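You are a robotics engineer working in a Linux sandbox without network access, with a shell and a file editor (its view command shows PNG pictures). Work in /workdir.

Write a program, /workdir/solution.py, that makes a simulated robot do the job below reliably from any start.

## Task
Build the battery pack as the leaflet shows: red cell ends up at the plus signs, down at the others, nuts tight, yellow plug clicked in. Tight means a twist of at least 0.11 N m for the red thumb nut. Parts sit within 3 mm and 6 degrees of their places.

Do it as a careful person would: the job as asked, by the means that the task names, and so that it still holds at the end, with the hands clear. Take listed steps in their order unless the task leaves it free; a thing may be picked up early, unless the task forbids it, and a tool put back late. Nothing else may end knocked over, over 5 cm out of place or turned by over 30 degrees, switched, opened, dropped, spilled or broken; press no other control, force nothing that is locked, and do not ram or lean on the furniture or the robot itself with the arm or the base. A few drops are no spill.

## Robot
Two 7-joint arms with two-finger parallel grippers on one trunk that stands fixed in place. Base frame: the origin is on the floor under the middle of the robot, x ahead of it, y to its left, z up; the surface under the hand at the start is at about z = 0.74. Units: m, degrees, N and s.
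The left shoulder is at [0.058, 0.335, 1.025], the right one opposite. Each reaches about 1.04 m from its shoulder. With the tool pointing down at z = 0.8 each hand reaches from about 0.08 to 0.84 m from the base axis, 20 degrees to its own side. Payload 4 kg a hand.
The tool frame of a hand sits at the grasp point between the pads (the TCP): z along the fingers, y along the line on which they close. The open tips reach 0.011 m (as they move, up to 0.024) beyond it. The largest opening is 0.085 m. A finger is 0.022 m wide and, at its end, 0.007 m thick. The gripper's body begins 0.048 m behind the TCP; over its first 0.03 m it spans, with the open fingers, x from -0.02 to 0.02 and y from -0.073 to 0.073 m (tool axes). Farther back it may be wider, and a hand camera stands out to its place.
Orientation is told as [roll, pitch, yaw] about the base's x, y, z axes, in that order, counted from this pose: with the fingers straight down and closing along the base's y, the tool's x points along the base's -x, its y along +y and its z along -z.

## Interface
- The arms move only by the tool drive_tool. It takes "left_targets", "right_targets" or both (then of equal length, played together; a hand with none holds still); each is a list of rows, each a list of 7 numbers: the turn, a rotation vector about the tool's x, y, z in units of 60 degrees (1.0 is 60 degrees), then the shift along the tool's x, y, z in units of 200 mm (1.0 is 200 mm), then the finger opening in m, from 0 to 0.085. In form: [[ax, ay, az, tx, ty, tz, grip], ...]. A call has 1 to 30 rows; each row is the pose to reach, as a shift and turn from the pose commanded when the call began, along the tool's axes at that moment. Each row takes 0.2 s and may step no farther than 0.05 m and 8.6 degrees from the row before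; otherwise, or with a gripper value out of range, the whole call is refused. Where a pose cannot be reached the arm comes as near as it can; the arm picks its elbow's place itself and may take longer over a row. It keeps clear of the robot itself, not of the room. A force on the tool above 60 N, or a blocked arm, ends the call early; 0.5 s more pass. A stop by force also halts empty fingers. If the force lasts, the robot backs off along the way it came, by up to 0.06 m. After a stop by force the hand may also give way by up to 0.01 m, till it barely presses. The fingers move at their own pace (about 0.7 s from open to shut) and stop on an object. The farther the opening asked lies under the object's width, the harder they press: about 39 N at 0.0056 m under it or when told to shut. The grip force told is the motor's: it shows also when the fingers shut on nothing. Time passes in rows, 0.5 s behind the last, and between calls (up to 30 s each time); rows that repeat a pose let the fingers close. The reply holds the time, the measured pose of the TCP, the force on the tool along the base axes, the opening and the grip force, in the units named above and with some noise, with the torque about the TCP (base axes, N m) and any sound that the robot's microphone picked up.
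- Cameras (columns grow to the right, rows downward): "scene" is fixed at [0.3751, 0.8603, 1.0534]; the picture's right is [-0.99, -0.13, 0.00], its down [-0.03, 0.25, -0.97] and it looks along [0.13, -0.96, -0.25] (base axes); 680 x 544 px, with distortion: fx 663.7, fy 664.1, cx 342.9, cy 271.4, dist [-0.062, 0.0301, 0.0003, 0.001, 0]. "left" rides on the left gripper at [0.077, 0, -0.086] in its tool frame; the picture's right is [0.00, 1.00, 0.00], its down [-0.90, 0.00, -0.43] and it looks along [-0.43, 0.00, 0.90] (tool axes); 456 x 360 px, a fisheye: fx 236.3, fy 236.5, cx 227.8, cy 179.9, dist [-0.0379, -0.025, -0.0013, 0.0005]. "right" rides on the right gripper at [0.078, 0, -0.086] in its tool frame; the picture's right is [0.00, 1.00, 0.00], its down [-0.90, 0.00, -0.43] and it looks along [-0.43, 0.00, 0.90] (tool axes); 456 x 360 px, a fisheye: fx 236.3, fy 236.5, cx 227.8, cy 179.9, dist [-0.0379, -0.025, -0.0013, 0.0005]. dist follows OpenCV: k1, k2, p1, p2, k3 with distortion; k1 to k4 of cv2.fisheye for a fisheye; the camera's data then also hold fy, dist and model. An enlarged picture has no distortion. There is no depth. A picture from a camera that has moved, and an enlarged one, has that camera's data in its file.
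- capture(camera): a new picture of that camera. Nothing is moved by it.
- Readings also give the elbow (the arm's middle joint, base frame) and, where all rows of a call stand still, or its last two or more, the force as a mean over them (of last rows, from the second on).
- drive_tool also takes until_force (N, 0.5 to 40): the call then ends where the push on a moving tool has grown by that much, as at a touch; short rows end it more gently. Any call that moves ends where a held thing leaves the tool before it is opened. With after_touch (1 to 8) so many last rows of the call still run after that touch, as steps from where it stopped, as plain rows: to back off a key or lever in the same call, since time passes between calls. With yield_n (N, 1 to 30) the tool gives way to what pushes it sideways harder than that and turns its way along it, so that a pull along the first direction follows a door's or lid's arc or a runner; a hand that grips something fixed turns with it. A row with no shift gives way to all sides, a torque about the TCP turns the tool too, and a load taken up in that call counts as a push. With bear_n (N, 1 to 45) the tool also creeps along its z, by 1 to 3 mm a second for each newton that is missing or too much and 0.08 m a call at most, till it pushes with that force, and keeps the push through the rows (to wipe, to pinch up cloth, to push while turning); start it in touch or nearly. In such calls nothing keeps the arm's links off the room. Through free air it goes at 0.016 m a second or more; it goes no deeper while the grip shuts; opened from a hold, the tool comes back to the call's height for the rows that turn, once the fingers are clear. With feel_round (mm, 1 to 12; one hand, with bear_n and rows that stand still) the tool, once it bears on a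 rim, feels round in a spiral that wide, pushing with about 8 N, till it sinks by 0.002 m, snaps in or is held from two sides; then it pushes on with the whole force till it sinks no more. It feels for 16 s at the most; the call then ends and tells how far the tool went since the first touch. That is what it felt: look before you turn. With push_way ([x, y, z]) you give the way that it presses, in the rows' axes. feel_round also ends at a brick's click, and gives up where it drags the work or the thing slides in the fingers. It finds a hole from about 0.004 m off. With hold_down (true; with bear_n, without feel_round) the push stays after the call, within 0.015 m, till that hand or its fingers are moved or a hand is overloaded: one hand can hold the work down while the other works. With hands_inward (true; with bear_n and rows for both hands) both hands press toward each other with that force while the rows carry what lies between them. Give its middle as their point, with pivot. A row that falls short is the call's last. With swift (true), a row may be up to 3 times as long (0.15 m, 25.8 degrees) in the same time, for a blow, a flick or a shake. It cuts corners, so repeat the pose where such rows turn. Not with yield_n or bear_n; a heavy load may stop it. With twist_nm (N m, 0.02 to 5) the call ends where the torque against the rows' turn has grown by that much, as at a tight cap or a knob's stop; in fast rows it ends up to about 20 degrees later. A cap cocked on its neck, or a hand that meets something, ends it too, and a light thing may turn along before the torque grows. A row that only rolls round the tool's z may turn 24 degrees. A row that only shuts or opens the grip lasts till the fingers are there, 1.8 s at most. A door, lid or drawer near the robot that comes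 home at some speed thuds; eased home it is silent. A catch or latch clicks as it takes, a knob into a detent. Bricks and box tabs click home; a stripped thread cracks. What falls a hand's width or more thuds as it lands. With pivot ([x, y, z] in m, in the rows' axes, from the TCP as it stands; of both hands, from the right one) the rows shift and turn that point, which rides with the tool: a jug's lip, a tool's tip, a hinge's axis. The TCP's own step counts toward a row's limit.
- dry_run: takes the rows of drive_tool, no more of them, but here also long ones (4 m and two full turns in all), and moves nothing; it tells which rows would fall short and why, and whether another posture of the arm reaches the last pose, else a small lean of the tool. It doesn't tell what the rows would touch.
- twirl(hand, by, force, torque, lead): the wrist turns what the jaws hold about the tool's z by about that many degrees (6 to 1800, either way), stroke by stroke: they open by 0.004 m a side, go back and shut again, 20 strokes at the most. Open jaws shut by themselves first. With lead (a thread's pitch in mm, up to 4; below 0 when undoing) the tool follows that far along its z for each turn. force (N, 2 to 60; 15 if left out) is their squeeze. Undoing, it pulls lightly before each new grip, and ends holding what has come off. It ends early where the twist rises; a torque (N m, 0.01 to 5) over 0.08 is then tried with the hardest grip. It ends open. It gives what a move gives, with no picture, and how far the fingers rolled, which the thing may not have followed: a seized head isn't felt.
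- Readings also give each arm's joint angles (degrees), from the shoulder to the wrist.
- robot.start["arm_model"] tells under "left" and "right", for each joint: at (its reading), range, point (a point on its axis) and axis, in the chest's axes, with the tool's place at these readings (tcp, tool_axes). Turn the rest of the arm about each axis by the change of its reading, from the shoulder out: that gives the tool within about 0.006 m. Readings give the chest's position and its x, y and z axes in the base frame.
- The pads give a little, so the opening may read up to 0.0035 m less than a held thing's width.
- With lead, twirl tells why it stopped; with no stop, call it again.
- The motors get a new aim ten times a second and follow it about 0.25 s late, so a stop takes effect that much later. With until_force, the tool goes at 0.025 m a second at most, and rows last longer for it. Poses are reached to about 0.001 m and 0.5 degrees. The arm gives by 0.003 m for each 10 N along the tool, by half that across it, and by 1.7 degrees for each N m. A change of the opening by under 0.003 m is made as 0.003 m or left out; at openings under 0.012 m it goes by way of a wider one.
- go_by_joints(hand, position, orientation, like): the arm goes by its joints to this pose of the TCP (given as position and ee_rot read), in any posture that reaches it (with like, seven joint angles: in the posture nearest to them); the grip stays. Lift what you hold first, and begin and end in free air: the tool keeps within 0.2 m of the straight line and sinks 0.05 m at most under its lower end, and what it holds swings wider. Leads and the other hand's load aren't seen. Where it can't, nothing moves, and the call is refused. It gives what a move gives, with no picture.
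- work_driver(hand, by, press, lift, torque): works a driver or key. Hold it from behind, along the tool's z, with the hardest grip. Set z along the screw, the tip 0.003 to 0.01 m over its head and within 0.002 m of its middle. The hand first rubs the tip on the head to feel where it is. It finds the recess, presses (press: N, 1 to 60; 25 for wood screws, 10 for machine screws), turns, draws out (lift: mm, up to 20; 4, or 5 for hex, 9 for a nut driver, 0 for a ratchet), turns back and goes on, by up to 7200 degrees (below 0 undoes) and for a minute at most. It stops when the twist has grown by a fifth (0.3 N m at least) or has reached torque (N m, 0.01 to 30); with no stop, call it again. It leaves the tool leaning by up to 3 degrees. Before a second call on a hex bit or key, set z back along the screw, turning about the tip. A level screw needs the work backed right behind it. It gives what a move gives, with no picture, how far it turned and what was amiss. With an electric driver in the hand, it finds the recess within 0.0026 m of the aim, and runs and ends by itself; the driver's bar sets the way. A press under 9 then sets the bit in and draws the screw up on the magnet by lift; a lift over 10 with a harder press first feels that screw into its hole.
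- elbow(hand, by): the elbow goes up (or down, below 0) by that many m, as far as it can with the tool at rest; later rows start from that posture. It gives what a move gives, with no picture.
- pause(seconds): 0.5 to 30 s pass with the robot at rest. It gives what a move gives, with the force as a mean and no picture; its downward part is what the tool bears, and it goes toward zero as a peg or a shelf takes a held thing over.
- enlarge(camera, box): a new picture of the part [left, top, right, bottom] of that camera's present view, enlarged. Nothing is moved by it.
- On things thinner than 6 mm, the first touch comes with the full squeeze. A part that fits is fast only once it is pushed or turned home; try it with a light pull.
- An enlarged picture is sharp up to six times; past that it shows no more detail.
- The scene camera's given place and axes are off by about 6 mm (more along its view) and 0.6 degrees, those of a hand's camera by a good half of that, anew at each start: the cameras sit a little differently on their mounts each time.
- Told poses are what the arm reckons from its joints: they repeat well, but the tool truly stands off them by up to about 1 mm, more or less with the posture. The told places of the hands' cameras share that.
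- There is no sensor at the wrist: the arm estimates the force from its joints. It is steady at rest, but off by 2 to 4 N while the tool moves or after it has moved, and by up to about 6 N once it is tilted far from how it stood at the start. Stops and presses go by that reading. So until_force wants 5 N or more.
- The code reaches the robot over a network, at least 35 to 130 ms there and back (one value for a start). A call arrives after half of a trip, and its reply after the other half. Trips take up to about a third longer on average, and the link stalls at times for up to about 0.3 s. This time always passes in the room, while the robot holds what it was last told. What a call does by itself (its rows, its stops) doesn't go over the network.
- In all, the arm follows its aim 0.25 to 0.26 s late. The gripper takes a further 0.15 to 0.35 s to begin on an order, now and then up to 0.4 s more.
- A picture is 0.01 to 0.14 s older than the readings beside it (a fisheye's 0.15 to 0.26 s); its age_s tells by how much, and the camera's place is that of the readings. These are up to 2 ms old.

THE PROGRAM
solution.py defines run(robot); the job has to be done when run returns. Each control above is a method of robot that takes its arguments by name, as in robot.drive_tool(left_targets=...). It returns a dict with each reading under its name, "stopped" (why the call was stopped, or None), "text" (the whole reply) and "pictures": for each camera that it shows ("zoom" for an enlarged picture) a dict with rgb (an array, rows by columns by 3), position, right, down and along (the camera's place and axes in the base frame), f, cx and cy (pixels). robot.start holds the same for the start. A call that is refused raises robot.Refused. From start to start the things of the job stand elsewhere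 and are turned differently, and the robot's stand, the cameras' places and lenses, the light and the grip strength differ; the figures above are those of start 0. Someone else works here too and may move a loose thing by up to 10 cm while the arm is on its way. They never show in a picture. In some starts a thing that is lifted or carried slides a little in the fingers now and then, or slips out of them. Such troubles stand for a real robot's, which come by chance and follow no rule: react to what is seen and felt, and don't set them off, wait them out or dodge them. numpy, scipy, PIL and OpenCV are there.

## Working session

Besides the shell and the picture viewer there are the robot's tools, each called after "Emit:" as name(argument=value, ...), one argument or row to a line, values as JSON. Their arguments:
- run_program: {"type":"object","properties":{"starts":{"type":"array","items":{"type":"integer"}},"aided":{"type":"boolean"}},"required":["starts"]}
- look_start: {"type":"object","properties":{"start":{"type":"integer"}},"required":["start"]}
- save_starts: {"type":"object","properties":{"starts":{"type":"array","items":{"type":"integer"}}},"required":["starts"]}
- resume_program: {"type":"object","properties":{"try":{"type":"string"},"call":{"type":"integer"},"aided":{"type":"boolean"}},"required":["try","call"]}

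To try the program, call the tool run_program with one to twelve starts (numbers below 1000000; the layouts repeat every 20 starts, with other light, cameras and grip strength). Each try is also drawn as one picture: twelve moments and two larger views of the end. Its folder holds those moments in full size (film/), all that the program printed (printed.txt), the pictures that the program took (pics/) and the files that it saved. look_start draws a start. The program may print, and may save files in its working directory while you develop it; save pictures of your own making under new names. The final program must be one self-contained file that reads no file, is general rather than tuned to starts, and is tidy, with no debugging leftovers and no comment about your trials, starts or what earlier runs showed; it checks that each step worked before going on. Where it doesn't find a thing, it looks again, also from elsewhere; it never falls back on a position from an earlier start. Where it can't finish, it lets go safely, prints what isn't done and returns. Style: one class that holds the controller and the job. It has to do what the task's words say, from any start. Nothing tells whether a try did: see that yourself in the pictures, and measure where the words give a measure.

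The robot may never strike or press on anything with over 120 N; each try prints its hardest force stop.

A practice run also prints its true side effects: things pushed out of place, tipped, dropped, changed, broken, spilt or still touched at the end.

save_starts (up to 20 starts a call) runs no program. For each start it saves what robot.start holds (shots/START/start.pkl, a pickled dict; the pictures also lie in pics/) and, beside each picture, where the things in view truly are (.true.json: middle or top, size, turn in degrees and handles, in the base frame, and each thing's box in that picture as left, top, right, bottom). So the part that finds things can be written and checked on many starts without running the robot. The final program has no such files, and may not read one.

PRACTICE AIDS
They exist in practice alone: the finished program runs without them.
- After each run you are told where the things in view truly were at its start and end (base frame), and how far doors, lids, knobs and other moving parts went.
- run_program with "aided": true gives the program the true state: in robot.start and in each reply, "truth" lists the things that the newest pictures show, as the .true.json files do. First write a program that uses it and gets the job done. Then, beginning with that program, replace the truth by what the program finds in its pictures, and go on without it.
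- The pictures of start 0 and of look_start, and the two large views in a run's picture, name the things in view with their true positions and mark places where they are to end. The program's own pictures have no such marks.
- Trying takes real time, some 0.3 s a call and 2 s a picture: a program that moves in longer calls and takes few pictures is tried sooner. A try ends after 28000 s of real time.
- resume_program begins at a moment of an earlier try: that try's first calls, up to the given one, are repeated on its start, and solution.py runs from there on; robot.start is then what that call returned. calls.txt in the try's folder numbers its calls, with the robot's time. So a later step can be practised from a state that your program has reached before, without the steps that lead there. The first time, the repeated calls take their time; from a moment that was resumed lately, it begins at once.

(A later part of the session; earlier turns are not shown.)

Emit:
run_program(
  starts=[600,601,603,604,606,607,608,609,612,614,615,616],
  aided=true,
)

```text
start 600: the program ran to its end; ended at 1441 s after 895 calls; force stops 0; side effects: pk base tipped; picture: runs/019_start600/film.png
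truly, at the start (base frame, m): green cell middle [0.493, 0.286, 0.759], turned -98.0 degrees; green cell middle [0.487, 0.245, 0.759], turned -98.0 degrees; green cell middle [0.482, 0.203, 0.759], turned -98.0 degrees; green cell middle [0.476, 0.162, 0.759], turned -98.0 degrees; green cell middle [0.47, 0.12, 0.759], turned -98.0 degrees; green cell middle [0.464, 0.078, 0.759], turned -98.0 degrees; grey cell frame middle [0.446, -0.28, 0.747], turned -78.0 degrees; copper link middle [0.687, 0.019, 0.748], turned 4.0 degrees; copper link middle [0.73, -0.351, 0.748], turned 39.0 degrees; copper link middle [0.48, 0.009, 0.748], turned 22.0 degrees; blue pack cover middle [0.576, -0.319, 0.747], turned -99.0 degrees; red thumb nut middle [0.599, 0.343, 0.746], turned 83.0 degrees; red thumb nut middle [0.709, 0.273, 0.746], turned 20.0 degrees; yellow arming plug middle [0.564, 0.188, 0.746], turned -127.0 degrees; cell holder middle [0.602, -0.034, 0.784], turned -95.0 degrees; cell board middle [0.479, 0.182, 0.745], turned -98.0 degrees
truly, at the end (base frame, m): 
The pack is built.

start 601: the program ran to its end; ended at 1905 s after 900 calls; force stops 0; side effects: none; picture: runs/019_start601/film.png
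truly, at the start (base frame, m): green cell middle [0.368, 0.306, 0.759], turned -100.0 degrees; green cell middle [0.36, 0.264, 0.759], turned -100.0 degrees; green cell middle [0.353, 0.223, 0.759], turned -100.0 degrees; green cell middle [0.346, 0.181, 0.759], turned -100.0 degrees; green cell middle [0.339, 0.14, 0.759], turned -100.0 degrees; green cell middle [0.331, 0.099, 0.759], turned -100.0 degrees; grey cell frame middle [0.312, -0.19, 0.747], turned -106.0 degrees; copper link middle [0.536, -0.166, 0.748], turned 136.0 degrees; copper link middle [0.579, -0.387, 0.748], turned -96.0 degrees; copper link middle [0.497, -0.413, 0.748], turned 79.0 degrees; blue pack cover middle [0.47, -0.273, 0.747], turned 166.0 degrees; red thumb nut middle [0.506, 0.365, 0.746], turned -36.0 degrees; red thumb nut middle [0.476, 0.285, 0.746], turned -147.0 degrees; yellow arming plug middle [0.463, 0.166, 0.746], turned -8.0 degrees; leaflet middle [0.694, -0.022, 0.873], turned -95.0 degrees; cell holder middle [0.47, -0.012, 0.784], turned -95.0 degrees
truly, at the end (base frame, m): green cell middle [0.467, -0.064, 0.771], turned -14.0 degrees; green cell middle [0.47, -0.013, 0.771], turned -3.0 degrees; green cell middle [0.474, 0.039, 0.771], turned -23.0 degrees; green cell middle [0.468, -0.039, 0.771], turned 169.0 degrees; green cell middle [0.472, 0.013, 0.771], turned 158.0 degrees; green cell middle [0.477, 0.065, 0.771], turned -27.0 degrees; grey cell frame middle [0.471, 0.001, 0.791], turned -95.0 degrees; blue pack cover middle [0.471, 0.0, 0.805], turned -95.0 degrees; red thumb nut middle [0.464, -0.091, 0.818], turned -22.0 degrees; red thumb nut middle [0.478, 0.092, 0.818], turned 61.0 degrees; yellow arming plug middle [0.462, -0.115, 0.77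], turned -94.0 degrees; cell board middle [0.35, 0.203, 0.745], turned -100.0 degrees; plug rest middle [0.497, 0.209, 0.746], turned -95.0 degrees; red coil spring middle [0.362, -0.744, 0.769], turned -95.0 degrees; damper middle [0.268, -0.749, 0.8], turned -95.0 degrees; damper middle [0.205, -0.744, 0.8], turned -95.0 degrees
The pack is built.

start 603: the program ran to its end; ended at 1777 s after 841 calls; force stops 0; side effects: none; picture: runs/019_start603/film.png
truly, at the start (base frame, m): green cell middle [0.414, 0.267, 0.759], turned -88.0 degrees; green cell middle [0.415, 0.225, 0.759], turned -88.0 degrees; green cell middle [0.416, 0.183, 0.759], turned -88.0 degrees; green cell middle [0.417, 0.141, 0.759], turned -88.0 degrees; green cell middle [0.419, 0.099, 0.759], turned -88.0 degrees; green cell middle [0.42, 0.057, 0.759], turned -88.0 degrees; grey cell frame middle [0.314, -0.425, 0.747], turned -94.0 degrees; copper link middle [0.479, -0.299, 0.748], turned 16.0 degrees; copper link middle [0.392, -0.23, 0.748], turned -27.0 degrees; copper link middle [0.522, -0.419, 0.748], turned -140.0 degrees; blue pack cover middle [0.42, -0.475, 0.747], turned 98.0 degrees; red thumb nut middle [0.586, 0.236, 0.746], turned -117.0 degrees; red thumb nut middle [0.497, 0.2, 0.746], turned 170.0 degrees; yellow arming plug middle [0.62, 0.18, 0.746], turned 163.0 degrees; cell holder middle [0.503, -0.105, 0.784], turned -94.0 degrees; cell board middle [0.417, 0.162, 0.745], turned -88.0 degrees
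truly, at the end (base frame, m): green cell middle [0.5, -0.158, 0.771], turned -64.0 degrees; green cell middle [0.503, -0.106, 0.771], turned -4.0 degrees; green cell middle [0.507, -0.054, 0.771], turned 154.0 degrees; green cell middle [0.501, -0.132, 0.771], turned 177.0 degrees; green cell middle [0.505, -0.08, 0.771], turned 176.0 degrees; green cell middle [0.508, -0.028, 0.771], turned -6.0 degrees; grey cell frame middle [0.504, -0.093, 0.791], turned 86.0 degrees; blue pack cover middle [0.504, -0.093, 0.805], turned -94.0 degrees; red thumb nut middle [0.498, -0.185, 0.818], turned -105.0 degrees; red thumb nut middle [0.51, -0.001, 0.818], turned 97.0 degrees; yellow arming plug middle [0.496, -0.209, 0.77], turned -94.0 degrees; folded yellow club t-shirt middle [0.412, 0.58, 0.771], turned -93.0 degrees; folded yellow club t-shirt middle [0.415, 0.584, 0.75], turned -95.0 degrees; cell board middle [0.417, 0.162, 0.745], turned -88.0 degrees; cell holder middle [0.503, -0.105, 0.784], turned -94.0 degrees; plug rest middle [0.528, 0.115, 0.746], turned -94.0 degrees
The pack is built.

start 604: the program ran to its end; ended at 2329 s after 1105 calls; force stops 0; side effects: none; picture: runs/019_start604/film.png
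truly, at the start (base frame, m): green cell middle [0.364, 0.281, 0.759], turned -97.0 degrees; green cell middle [0.359, 0.239, 0.759], turned -97.0 degrees; green cell middle [0.354, 0.198, 0.759], turned -97.0 degrees; green cell middle [0.349, 0.156, 0.759], turned -97.0 degrees; green cell middle [0.344, 0.114, 0.759], turned -97.0 degrees; green cell middle [0.339, 0.072, 0.759], turned -97.0 degrees; grey cell frame middle [0.306, -0.235, 0.747], turned -86.0 degrees; copper link middle [0.555, 0.13, 0.748], turned 165.0 degrees; copper link middle [0.335, -0.069, 0.748], turned -124.0 degrees; copper link middle [0.489, -0.258, 0.748], turned -21.0 degrees; blue pack cover middle [0.395, -0.313, 0.747], turned -86.0 degrees; red thumb nut middle [0.525, 0.44, 0.746], turned -20.0 degrees; red thumb nut middle [0.487, 0.283, 0.746], turned -123.0 degrees; yellow arming plug middle [0.44, 0.243, 0.746], turned 72.0 degrees; plug rest middle [0.484, 0.187, 0.746], turned -96.0 degrees; cell board middle [0.351, 0.177, 0.745], turned -97.0 degrees
truly, at the end (base frame, m): green cell middle [0.446, -0.087, 0.771], turned -166.0 degrees; green cell middle [0.451, -0.035, 0.771], turned -5.0 degrees; green cell middle [0.457, 0.017, 0.771], turned -6.0 degrees; green cell middle [0.454, -0.009, 0.771], turned -33.0 degrees; green cell middle [0.459, 0.043, 0.771], turned 173.0 degrees; green cell middle [0.449, -0.06, 0.771], turned -72.0 degrees; grey cell frame middle [0.452, -0.021, 0.791], turned -96.0 degrees; blue pack cover middle [0.453, -0.021, 0.805], turned -96.0 degrees; red thumb nut middle [0.443, -0.113, 0.818], turned 129.0 degrees; yellow arming plug middle [0.44, -0.137, 0.77], turned 84.0 degrees; folded yellow club t-shirt middle [0.385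, 0.655, 0.771], turned -95.0 degrees; folded yellow club t-shirt middle [0.388, 0.659, 0.75], turned -97.0 degrees; cell board middle [0.345, 0.178, 0.745], turned -100.0 degrees; plug rest middle [0.484, 0.187, 0.746], turned -96.0 degrees; red coil spring middle [0.323, -0.762, 0.769], turned -96.0 degrees; damper middle [0.23, -0.765, 0.8], turned -96.0 degrees
The pack is built.

start 606: the program ran to its end; ended at 1579 s after 822 calls; force stops 0; side effects: none; picture: runs/019_start606/film.png
truly, at the start (base frame, m): green cell middle [0.397, 0.406, 0.759], turned -75.0 degrees; green cell middle [0.408, 0.365, 0.759], turned -75.0 degrees; green cell middle [0.42, 0.325, 0.759], turned -75.0 degrees; green cell middle [0.431, 0.284, 0.759], turned -75.0 degrees; green cell middle [0.442, 0.244, 0.759], turned -75.0 degrees; green cell middle [0.453, 0.203, 0.759], turned -75.0 degrees; grey cell frame middle [0.502, -0.113, 0.747], turned 119.0 degrees; copper link middle [0.801, -0.197, 0.748], turned 37.0 degrees; copper link middle [0.674, -0.064, 0.748], turned -74.0 degrees; copper link middle [0.693, -0.264, 0.748], turned 100.0 degrees; blue pack cover middle [0.576, -0.322, 0.747], turned 114.0 degrees; red thumb nut middle [0.537, 0.501, 0.746], turned 23.0 degrees; red thumb nut middle [0.626, 0.267, 0.746], turned -8.0 degrees; yellow arming plug middle [0.624, 0.316, 0.746], turned -36.0 degrees; cell board middle [0.425, 0.304, 0.745], turned -75.0 degrees; plug rest middle [0.569, 0.271, 0.746], turned -84.0 degrees
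truly, at the end (base frame, m): green cell middle [0.59, -0.003, 0.771], turned -69.0 degrees; green cell middle [0.584, 0.049, 0.771], turned 8.0 degrees; green cell middle [0.578, 0.1, 0.771], turned -162.0 degrees; green cell middle [0.587, 0.023, 0.771], turned 151.0 degrees; green cell middle [0.581, 0.075, 0.771], turned -38.0 degrees; green cell middle [0.576, 0.127, 0.771], turned -114.0 degrees; grey cell frame middle [0.583, 0.062, 0.791], turned 96.0 degrees; blue pack cover middle [0.583, 0.062, 0.805], turned -84.0 degrees; red thumb nut middle [0.573, 0.154, 0.818], turned 11.0 degrees; yellow arming plug middle [0.595, -0.053, 0.77], turned 97.0 degrees; cell board middle [0.425, 0.304, 0.745], turned -74.0 degrees; plug rest middle [0.569, 0.271, 0.746], turned -84.0 degrees; damper middle [0.46, -0.719, 0.8], turned -84.0 degrees; damper middle [0.524, -0.712, 0.8], turned -84.0 degrees; red coil spring middle [0.615, -0.689, 0.769], turned -84.0 degrees; bleeding block middle [0.496, -0.748, 0.749], turned -84.0 degrees
The pack is built.

start 607: the program ran to its end; ended at 1660 s after 758 calls; force stops 0; side effects: none; picture: runs/019_start607/film.png
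truly, at the start (base frame, m): green cell middle [0.45, 0.366, 0.759], turned -98.0 degrees; green cell middle [0.445, 0.324, 0.759], turned -98.0 degrees; green cell middle [0.439, 0.283, 0.759], turned -98.0 degrees; green cell middle [0.433, 0.241, 0.759], turned -98.0 degrees; green cell middle [0.427, 0.2, 0.759], turned -98.0 degrees; green cell middle [0.422, 0.158, 0.759], turned -98.0 degrees; grey cell frame middle [0.464, -0.315, 0.747], turned 97.0 degrees; copper link middle [0.463, -0.093, 0.748], turned -112.0 degrees; copper link middle [0.654, 0.067, 0.748], turned -37.0 degrees; copper link middle [0.545, -0.286, 0.748], turned -4.0 degrees; blue pack cover middle [0.652, -0.27, 0.747], turned -110.0 degrees; red thumb nut middle [0.622, 0.397, 0.746], turned 54.0 degrees; red thumb nut middle [0.59, 0.308, 0.746], turned 143.0 degrees; yellow arming plug middle [0.611, 0.157, 0.746], turned -41.0 degrees; cell board middle [0.436, 0.262, 0.745], turned -98.0 degrees; plug rest middle [0.565, 0.201, 0.746], turned -84.0 degrees
truly, at the end (base frame, m): green cell middle [0.585, -0.073, 0.771], turned 167.0 degrees; green cell middle [0.58, -0.022, 0.771], turned 5.0 degrees; green cell middle [0.574, 0.03, 0.771], turned 8.0 degrees; green cell middle [0.582, -0.047, 0.771], turned -174.0 degrees; green cell middle [0.577, 0.004, 0.771], turned -174.0 degrees; green cell middle [0.57, 0.056, 0.771], turned -56.0 degrees; grey cell frame middle [0.578, -0.008, 0.791], turned 96.0 degrees; blue pack cover middle [0.578, -0.009, 0.805], turned -84.0 degrees; red thumb nut middle [0.588, -0.1, 0.818], turned -98.0 degrees; red thumb nut middle [0.568, 0.083, 0.818], turned -10.0 degrees; yellow arming plug middle [0.591, -0.124, 0.77], turned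 96.0 degrees; folded yellow club t-shirt middle [0.368, 0.637, 0.771], turned -82.0 degrees; cell board middle [0.436, 0.262, 0.745], turned -98.0 degrees; plug rest middle [0.565, 0.201, 0.746], turned -84.0 degrees; damper middle [0.455, -0.79, 0.8], turned -84.0 degrees; damper middle [0.519, -0.783, 0.8], turned -84.0 degrees
The pack is built.

start 608: the program ran to its end; ended at 1703 s after 791 calls; force stops 0; side effects: none; picture: runs/019_start608/film.png
truly, at the start (base frame, m): green cell middle [0.448, 0.28, 0.759], turned -101.0 degrees; green cell middle [0.44, 0.239, 0.759], turned -101.0 degrees; green cell middle [0.432, 0.198, 0.759], turned -101.0 degrees; green cell middle [0.423, 0.156, 0.759], turned -101.0 degrees; green cell middle [0.415, 0.115, 0.759], turned -101.0 degrees; green cell middle [0.407, 0.074, 0.759], turned -101.0 degrees; grey cell frame middle [0.424, -0.113, 0.747], turned -105.0 degrees; copper link middle [0.429, -0.272, 0.748], turned 4.0 degrees; copper link middle [0.606, -0.396, 0.748], turned 53.0 degrees; copper link middle [0.628, -0.083, 0.748], turned 22.0 degrees; blue pack cover middle [0.423, -0.433, 0.747], turned -130.0 degrees; red thumb nut middle [0.668, 0.279, 0.746], turned 16.0 degrees; red thumb nut middle [0.535, 0.2, 0.746], turned -68.0 degrees; yellow arming plug middle [0.515, 0.14, 0.746], turned 114.0 degrees; cell board middle [0.427, 0.177, 0.745], turned -101.0 degrees; plug rest middle [0.568, 0.134, 0.746], turned -94.0 degrees
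truly, at the end (base frame, m): green cell middle [0.54, -0.14, 0.771], turned -4.0 degrees; green cell middle [0.544, -0.088, 0.771], turned -24.0 degrees; green cell middle [0.547, -0.036, 0.771], turned -4.0 degrees; green cell middle [0.541, -0.114, 0.771], turned 176.0 degrees; green cell middle [0.549, -0.01, 0.771], turned 176.0 degrees; grey cell frame middle [0.544, -0.074, 0.791], turned -94.0 degrees; blue pack cover middle [0.544, -0.075, 0.805], turned -94.0 degrees; red thumb nut middle [0.538, -0.166, 0.818], turned -13.0 degrees; red thumb nut middle [0.551, 0.017, 0.818], turned -113.0 degrees; yellow arming plug middle [0.471, -0.052, 0.746], turned -36.0 degrees; folded yellow club t-shirt middle [0.451, 0.599, 0.771], turned -93.0 degrees; folded yellow club t-shirt middle [0.454, 0.602, 0.75], turned -95.0 degrees; cell board middle [0.428, 0.178, 0.745], turned -101.0 degrees; plug rest middle [0.568, 0.134, 0.746], turned -94.0 degrees
The pack is built.

start 609: the program ran to its end; ended at 1850 s after 827 calls; force stops 0; side effects: none; picture: runs/019_start609/film.png
truly, at the start (base frame, m): green cell middle [0.616, 0.32, 0.759], turned -94.0 degrees; green cell middle [0.614, 0.278, 0.759], turned -94.0 degrees; green cell middle [0.611, 0.236, 0.759], turned -94.0 degrees; green cell middle [0.608, 0.194, 0.759], turned -94.0 degrees; green cell middle [0.606, 0.152, 0.759], turned -94.0 degrees; green cell middle [0.603, 0.111, 0.759], turned -94.0 degrees; grey cell frame middle [0.529, -0.321, 0.747], turned -97.0 degrees; copper link middle [0.754, -0.235, 0.748], turned -133.0 degrees; copper link middle [0.548, -0.179, 0.748], turned 67.0 degrees; copper link middle [0.739, -0.325, 0.748], turned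 -139.0 degrees; blue pack cover middle [0.662, -0.302, 0.747], turned -102.0 degrees; red thumb nut middle [0.824, 0.341, 0.746], turned 122.0 degrees; red thumb nut middle [0.71, 0.244, 0.746], turned 119.0 degrees; yellow arming plug middle [0.803, 0.136, 0.746], turned -37.0 degrees; cell holder middle [0.713, -0.046, 0.784], turned -97.0 degrees; cell board middle [0.61, 0.215, 0.745], turned -94.0 degrees
truly, at the end (base frame, m): green cell middle [0.707, -0.098, 0.771], turned 107.0 degrees; green cell middle [0.713, -0.047, 0.771], turned -6.0 degrees; green cell middle [0.719, 0.005, 0.771], turned -8.0 degrees; green cell middle [0.71, -0.072, 0.771], turned 172.0 degrees; green cell middle [0.716, -0.021, 0.771], turned -108.0 degrees; green cell middle [0.723, 0.031, 0.771], turned 175.0 degrees; grey cell frame middle [0.715, -0.033, 0.791], turned -97.0 degrees; blue pack cover middle [0.715, -0.033, 0.805], turned -97.0 degrees; red thumb nut middle [0.704, -0.125, 0.818], turned 126.0 degrees; red thumb nut middle [0.726, 0.058, 0.818], turned -14.0 degrees; yellow arming plug middle [0.701, -0.149, 0.77], turned -96.0 degrees; damper middle [0.416, -0.766, 0.8], turned -97.0 degrees; cell board middle [0.609, 0.215, 0.745], turned -94.0 degrees; folded yellow club t-shirt middle [0.658, 0.643, 0.771], turned -96.0 degrees; damper middle [0.48, -0.774, 0.8], turned -97.0 degrees; folded yellow club t-shirt middle [0.661, 0.647, 0.75], turned -98.0 degrees
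The pack is built.

start 612: the program ran to its end; ended at 2067 s after 914 calls; force stops 0; side effects: none; picture: runs/019_start612/film.png
truly, at the start (base frame, m): green cell middle [0.533, 0.295, 0.759], turned -85.0 degrees; green cell middle [0.536, 0.253, 0.759], turned -85.0 degrees; green cell middle [0.54, 0.212, 0.759], turned -85.0 degrees; green cell middle [0.544, 0.17, 0.759], turned -85.0 degrees; green cell middle [0.548, 0.128, 0.759], turned -85.0 degrees; green cell middle [0.552, 0.086, 0.759], turned -85.0 degrees; grey cell frame middle [0.597, -0.304, 0.747], turned 100.0 degrees; copper link middle [0.781, -0.265, 0.748], turned 142.0 degrees; copper link middle [0.746, 0.025, 0.748], turned 29.0 degrees; copper link middle [0.708, -0.326, 0.748], turned 73.0 degrees; blue pack cover middle [0.832, -0.456, 0.747], turned -159.0 degrees; red thumb nut middle [0.692, 0.259, 0.746], turned 65.0 degrees; red thumb nut middle [0.609, 0.262, 0.746], turned -63.0 degrees; yellow arming plug middle [0.74, 0.139, 0.746], turned 137.0 degrees; cell board middle [0.542, 0.191, 0.745], turned -85.0 degrees; plug rest middle [0.67, 0.177, 0.746], turned -85.0 degrees
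truly, at the end (base frame, m): green cell middle [0.686, -0.098, 0.771], turned 119.0 degrees; green cell middle [0.683, -0.072, 0.771], turned -176.0 degrees; green cell middle [0.674, 0.032, 0.771], turned -67.0 degrees; grey cell frame middle [0.68, -0.033, 0.791], turned 95.0 degrees; blue pack cover middle [0.68, -0.033, 0.805], turned -85.0 degrees; red thumb nut middle [0.672, 0.059, 0.818], turned 172.0 degrees; red thumb nut middle [0.688, -0.125, 0.818], turned 37.0 degrees; yellow arming plug middle [0.628, -0.155, 0.76], turned -84.0 degrees; folded yellow club t-shirt middle [0.48, 0.616, 0.771], turned -83.0 degrees; folded yellow club t-shirt middle [0.483, 0.62, 0.75], turned -86.0 degrees; cell board middle [0.542, 0.191, 0.745], turned -85.0 degrees
The pack is built.

start 614: the program ran to its end; ended at 3373 s after 1379 calls; force stops 0; side effects: pk plug on the floor; picture: runs/019_start614/film.png
truly, at the start (base frame, m): green cell middle [0.562, 0.259, 0.759], turned -92.0 degrees; green cell middle [0.561, 0.217, 0.759], turned -92.0 degrees; green cell middle [0.559, 0.175, 0.759], turned -92.0 degrees; green cell middle [0.557, 0.133, 0.759], turned -92.0 degrees; green cell middle [0.556, 0.091, 0.759], turned -92.0 degrees; green cell middle [0.554, 0.049, 0.759], turned -92.0 degrees; grey cell frame middle [0.458, -0.303, 0.747], turned -92.0 degrees; copper link middle [0.492, -0.064, 0.748], turned 24.0 degrees; copper link middle [0.726, -0.178, 0.748], turned 51.0 degrees; copper link middle [0.53, -0.249, 0.748], turned 61.0 degrees; blue pack cover middle [0.679, -0.337, 0.747], turned 69.0 degrees; red thumb nut middle [0.751, 0.271, 0.746], turned 71.0 degrees; red thumb nut middle [0.757, 0.176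, 0.746], turned 61.0 degrees; yellow arming plug middle [0.741, 0.096, 0.746], turned -60.0 degrees; cell board middle [0.558, 0.154, 0.745], turned -92.0 degrees; cell holder middle [0.64, -0.092, 0.784], turned -96.0 degrees
truly, at the end (base frame, m): green cell middle [0.634, -0.145, 0.771], turned -9.0 degrees; green cell middle [0.64, -0.093, 0.771], turned -7.0 degrees; green cell middle [0.646, -0.041, 0.771], turned -8.0 degrees; green cell middle [0.637, -0.119, 0.771], turned 171.0 degrees; green cell middle [0.643, -0.067, 0.771], turned 154.0 degrees; green cell middle [0.649, -0.015, 0.771], turned 173.0 degrees; grey cell frame middle [0.641, -0.08, 0.791], turned -96.0 degrees; blue pack cover middle [0.642, -0.079, 0.805], turned -97.0 degrees; red thumb nut middle [0.631, -0.171, 0.818], turned -73.0 degrees; red thumb nut middle [0.652, 0.012, 0.818], turned -94.0 degrees; folded yellow club t-shirt middle [0.576, 0.596, 0.771], turned -95.0 degrees; folded yellow club t-shirt middle [0.58, 0.6, 0.75], turned -98.0 degrees; cell board middle [0.558, 0.154, 0.745], turned -92.0 degrees; damper middle [0.353, -0.816, 0.8], turned -96.0 degrees; damper middle [0.417, -0.823, 0.8], turned -96.0 degrees
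The pack is built.

start 615: the program ran to its end; ended at 1712 s after 797 calls; force stops 0; side effects: none; picture: runs/019_start615/film.png
truly, at the start (base frame, m): green cell middle [0.402, 0.263, 0.759], turned -100.0 degrees; green cell middle [0.395, 0.222, 0.759], turned -100.0 degrees; green cell middle [0.388, 0.181, 0.759], turned -100.0 degrees; green cell middle [0.381, 0.139, 0.759], turned -100.0 degrees; green cell middle [0.374, 0.098, 0.759], turned -100.0 degrees; green cell middle [0.367, 0.056, 0.759], turned -100.0 degrees; grey cell frame middle [0.365, -0.09, 0.747], turned -67.0 degrees; copper link middle [0.568, -0.133, 0.748], turned -111.0 degrees; copper link middle [0.618, -0.408, 0.748], turned 6.0 degrees; copper link middle [0.404, -0.231, 0.748], turned -38.0 degrees; blue pack cover middle [0.459, -0.392, 0.747], turned -99.0 degrees; red thumb nut middle [0.534, 0.282, 0.746], turned 171.0 degrees; red thumb nut middle [0.57, 0.22, 0.746], turned -120.0 degrees; yellow arming plug middle [0.583, 0.12, 0.746], turned 95.0 degrees; plug rest middle [0.518, 0.166, 0.746], turned -93.0 degrees; cell board middle [0.385, 0.16, 0.745], turned -100.0 degrees
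truly, at the end (base frame, m): green cell middle [0.494, -0.108, 0.771], turned -2.0 degrees; green cell middle [0.497, -0.056, 0.771], turned 2.0 degrees; green cell middle [0.499, -0.004, 0.771], turned 2.0 degrees; green cell middle [0.495, -0.082, 0.771], turned -30.0 degrees; green cell middle [0.498, -0.03, 0.771], turned 177.0 degrees; green cell middle [0.501, 0.022, 0.771], turned 176.0 degrees; grey cell frame middle [0.497, -0.043, 0.791], turned -93.0 degrees; blue pack cover middle [0.497, -0.043, 0.805], turned -93.0 degrees; red thumb nut middle [0.492, -0.135, 0.818], turned 94.0 degrees; red thumb nut middle [0.502, 0.049, 0.818], turned -120.0 degrees; yellow arming plug middle [0.448, 0.043, 0.75], turned 8.0 degrees; folded yellow club t-shirt middle [0.394, 0.628, 0.771], turned -92.0 degrees; folded yellow club t-shirt middle [0.397, 0.632, 0.75], turned -94.0 degrees; cell board middle [0.384, 0.16, 0.745], turned -100.0 degrees; plug rest middle [0.518, 0.166, 0.746], turned -93.0 degrees; damper middle [0.251, -0.795, 0.8], turned -93.0 degrees
The pack is built.

start 616: the program ran to its end; ended at 2742 s after 1433 calls; force stops 2, the hardest at 68 N; side effects: pk base tipped; picture: runs/019_start616/film.png
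truly, at the start (base frame, m): green cell middle [0.432, 0.25, 0.759], turned -97.0 degrees; green cell middle [0.427, 0.209, 0.759], turned -97.0 degrees; green cell middle [0.422, 0.167, 0.759], turned -97.0 degrees; green cell middle [0.417, 0.125, 0.759], turned -97.0 degrees; green cell middle [0.413, 0.083, 0.759], turned -97.0 degrees; green cell middle [0.408, 0.042, 0.759], turned -97.0 degrees; grey cell frame middle [0.398, -0.275, 0.747], turned -79.0 degrees; copper link middle [0.451, -0.135, 0.748], turned -34.0 degrees; copper link middle [0.628, -0.039, 0.748], turned 142.0 degrees; copper link middle [0.522, -0.275, 0.748], turned 102.0 degrees; blue pack cover middle [0.661, -0.389, 0.747], turned -139.0 degrees; red thumb nut middle [0.659, 0.375, 0.746], turned 143.0 degrees; red thumb nut middle [0.638, 0.175, 0.746], turned 85.0 degrees; yellow arming plug middle [0.648, 0.094, 0.746], turned -131.0 degrees; cell board middle [0.42, 0.146, 0.745], turned -97.0 degrees; cell holder middle [0.537, -0.073, 0.784], turned -92.0 degrees
truly, at the end (base frame, m): green cell middle [0.59, -0.128, 0.757], turned 80.0 degrees; green cell middle [0.576, -0.074, 0.758], turned -107.0 degrees; green cell middle [0.583, -0.022, 0.756], turned 147.0 degrees; green cell middle [0.59, -0.102, 0.757], turned 81.0 degrees; green cell middle [0.577, -0.048, 0.758], turned -29.0 degrees; green cell middle [0.573, 0.004, 0.761], turned 143.0 degrees; grey cell frame middle [0.595, -0.142, 0.758], turned -97.0 degrees; copper link middle [0.437, -0.144, 0.748], turned -55.0 degrees; copper link middle [0.463, -0.058, 0.748], turned -92.0 degrees; copper link middle [0.666, 0.013, 0.747], turned 96.0 degrees; blue pack cover middle [0.513, -0.3, 0.747], turned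 178.0 degrees; red thumb nut middle [0.659, 0.375, 0.746], turned 143.0 degrees; red thumb nut middle [0.49, 0.181, 0.746], turned 77.0 degrees; yellow arming plug middle [0.4, -0.076, 0.746], turned -92.0 degrees; folded yellow club t-shirt middle [0.426, 0.609, 0.771], turned -91.0 degrees; folded yellow club t-shirt middle [0.429, 0.613, 0.75], turned -94.0 degrees
The pack is built.
```

```bash
cd /workdir && ls && ls runs | tail -15 && wc -l dev/p1_geo.py dev/p2_job.py
```

```text
dev
dev_ctx2_backup
dev_ctx4_backup
dev_ctx5_backup
dev_ctx6_backup
dev_ctx7_backup
pics
runs
shots
solution.py
start0
018_start517
018_start518
018_start519
019_start600
019_start601
019_start603
019_start604
019_start606
019_start607
019_start608
019_start609
019_start612
019_start614
019_start615
019_start616
  672 dev/p1_geo.py
  917 dev/p2_job.py
 1589 total
```

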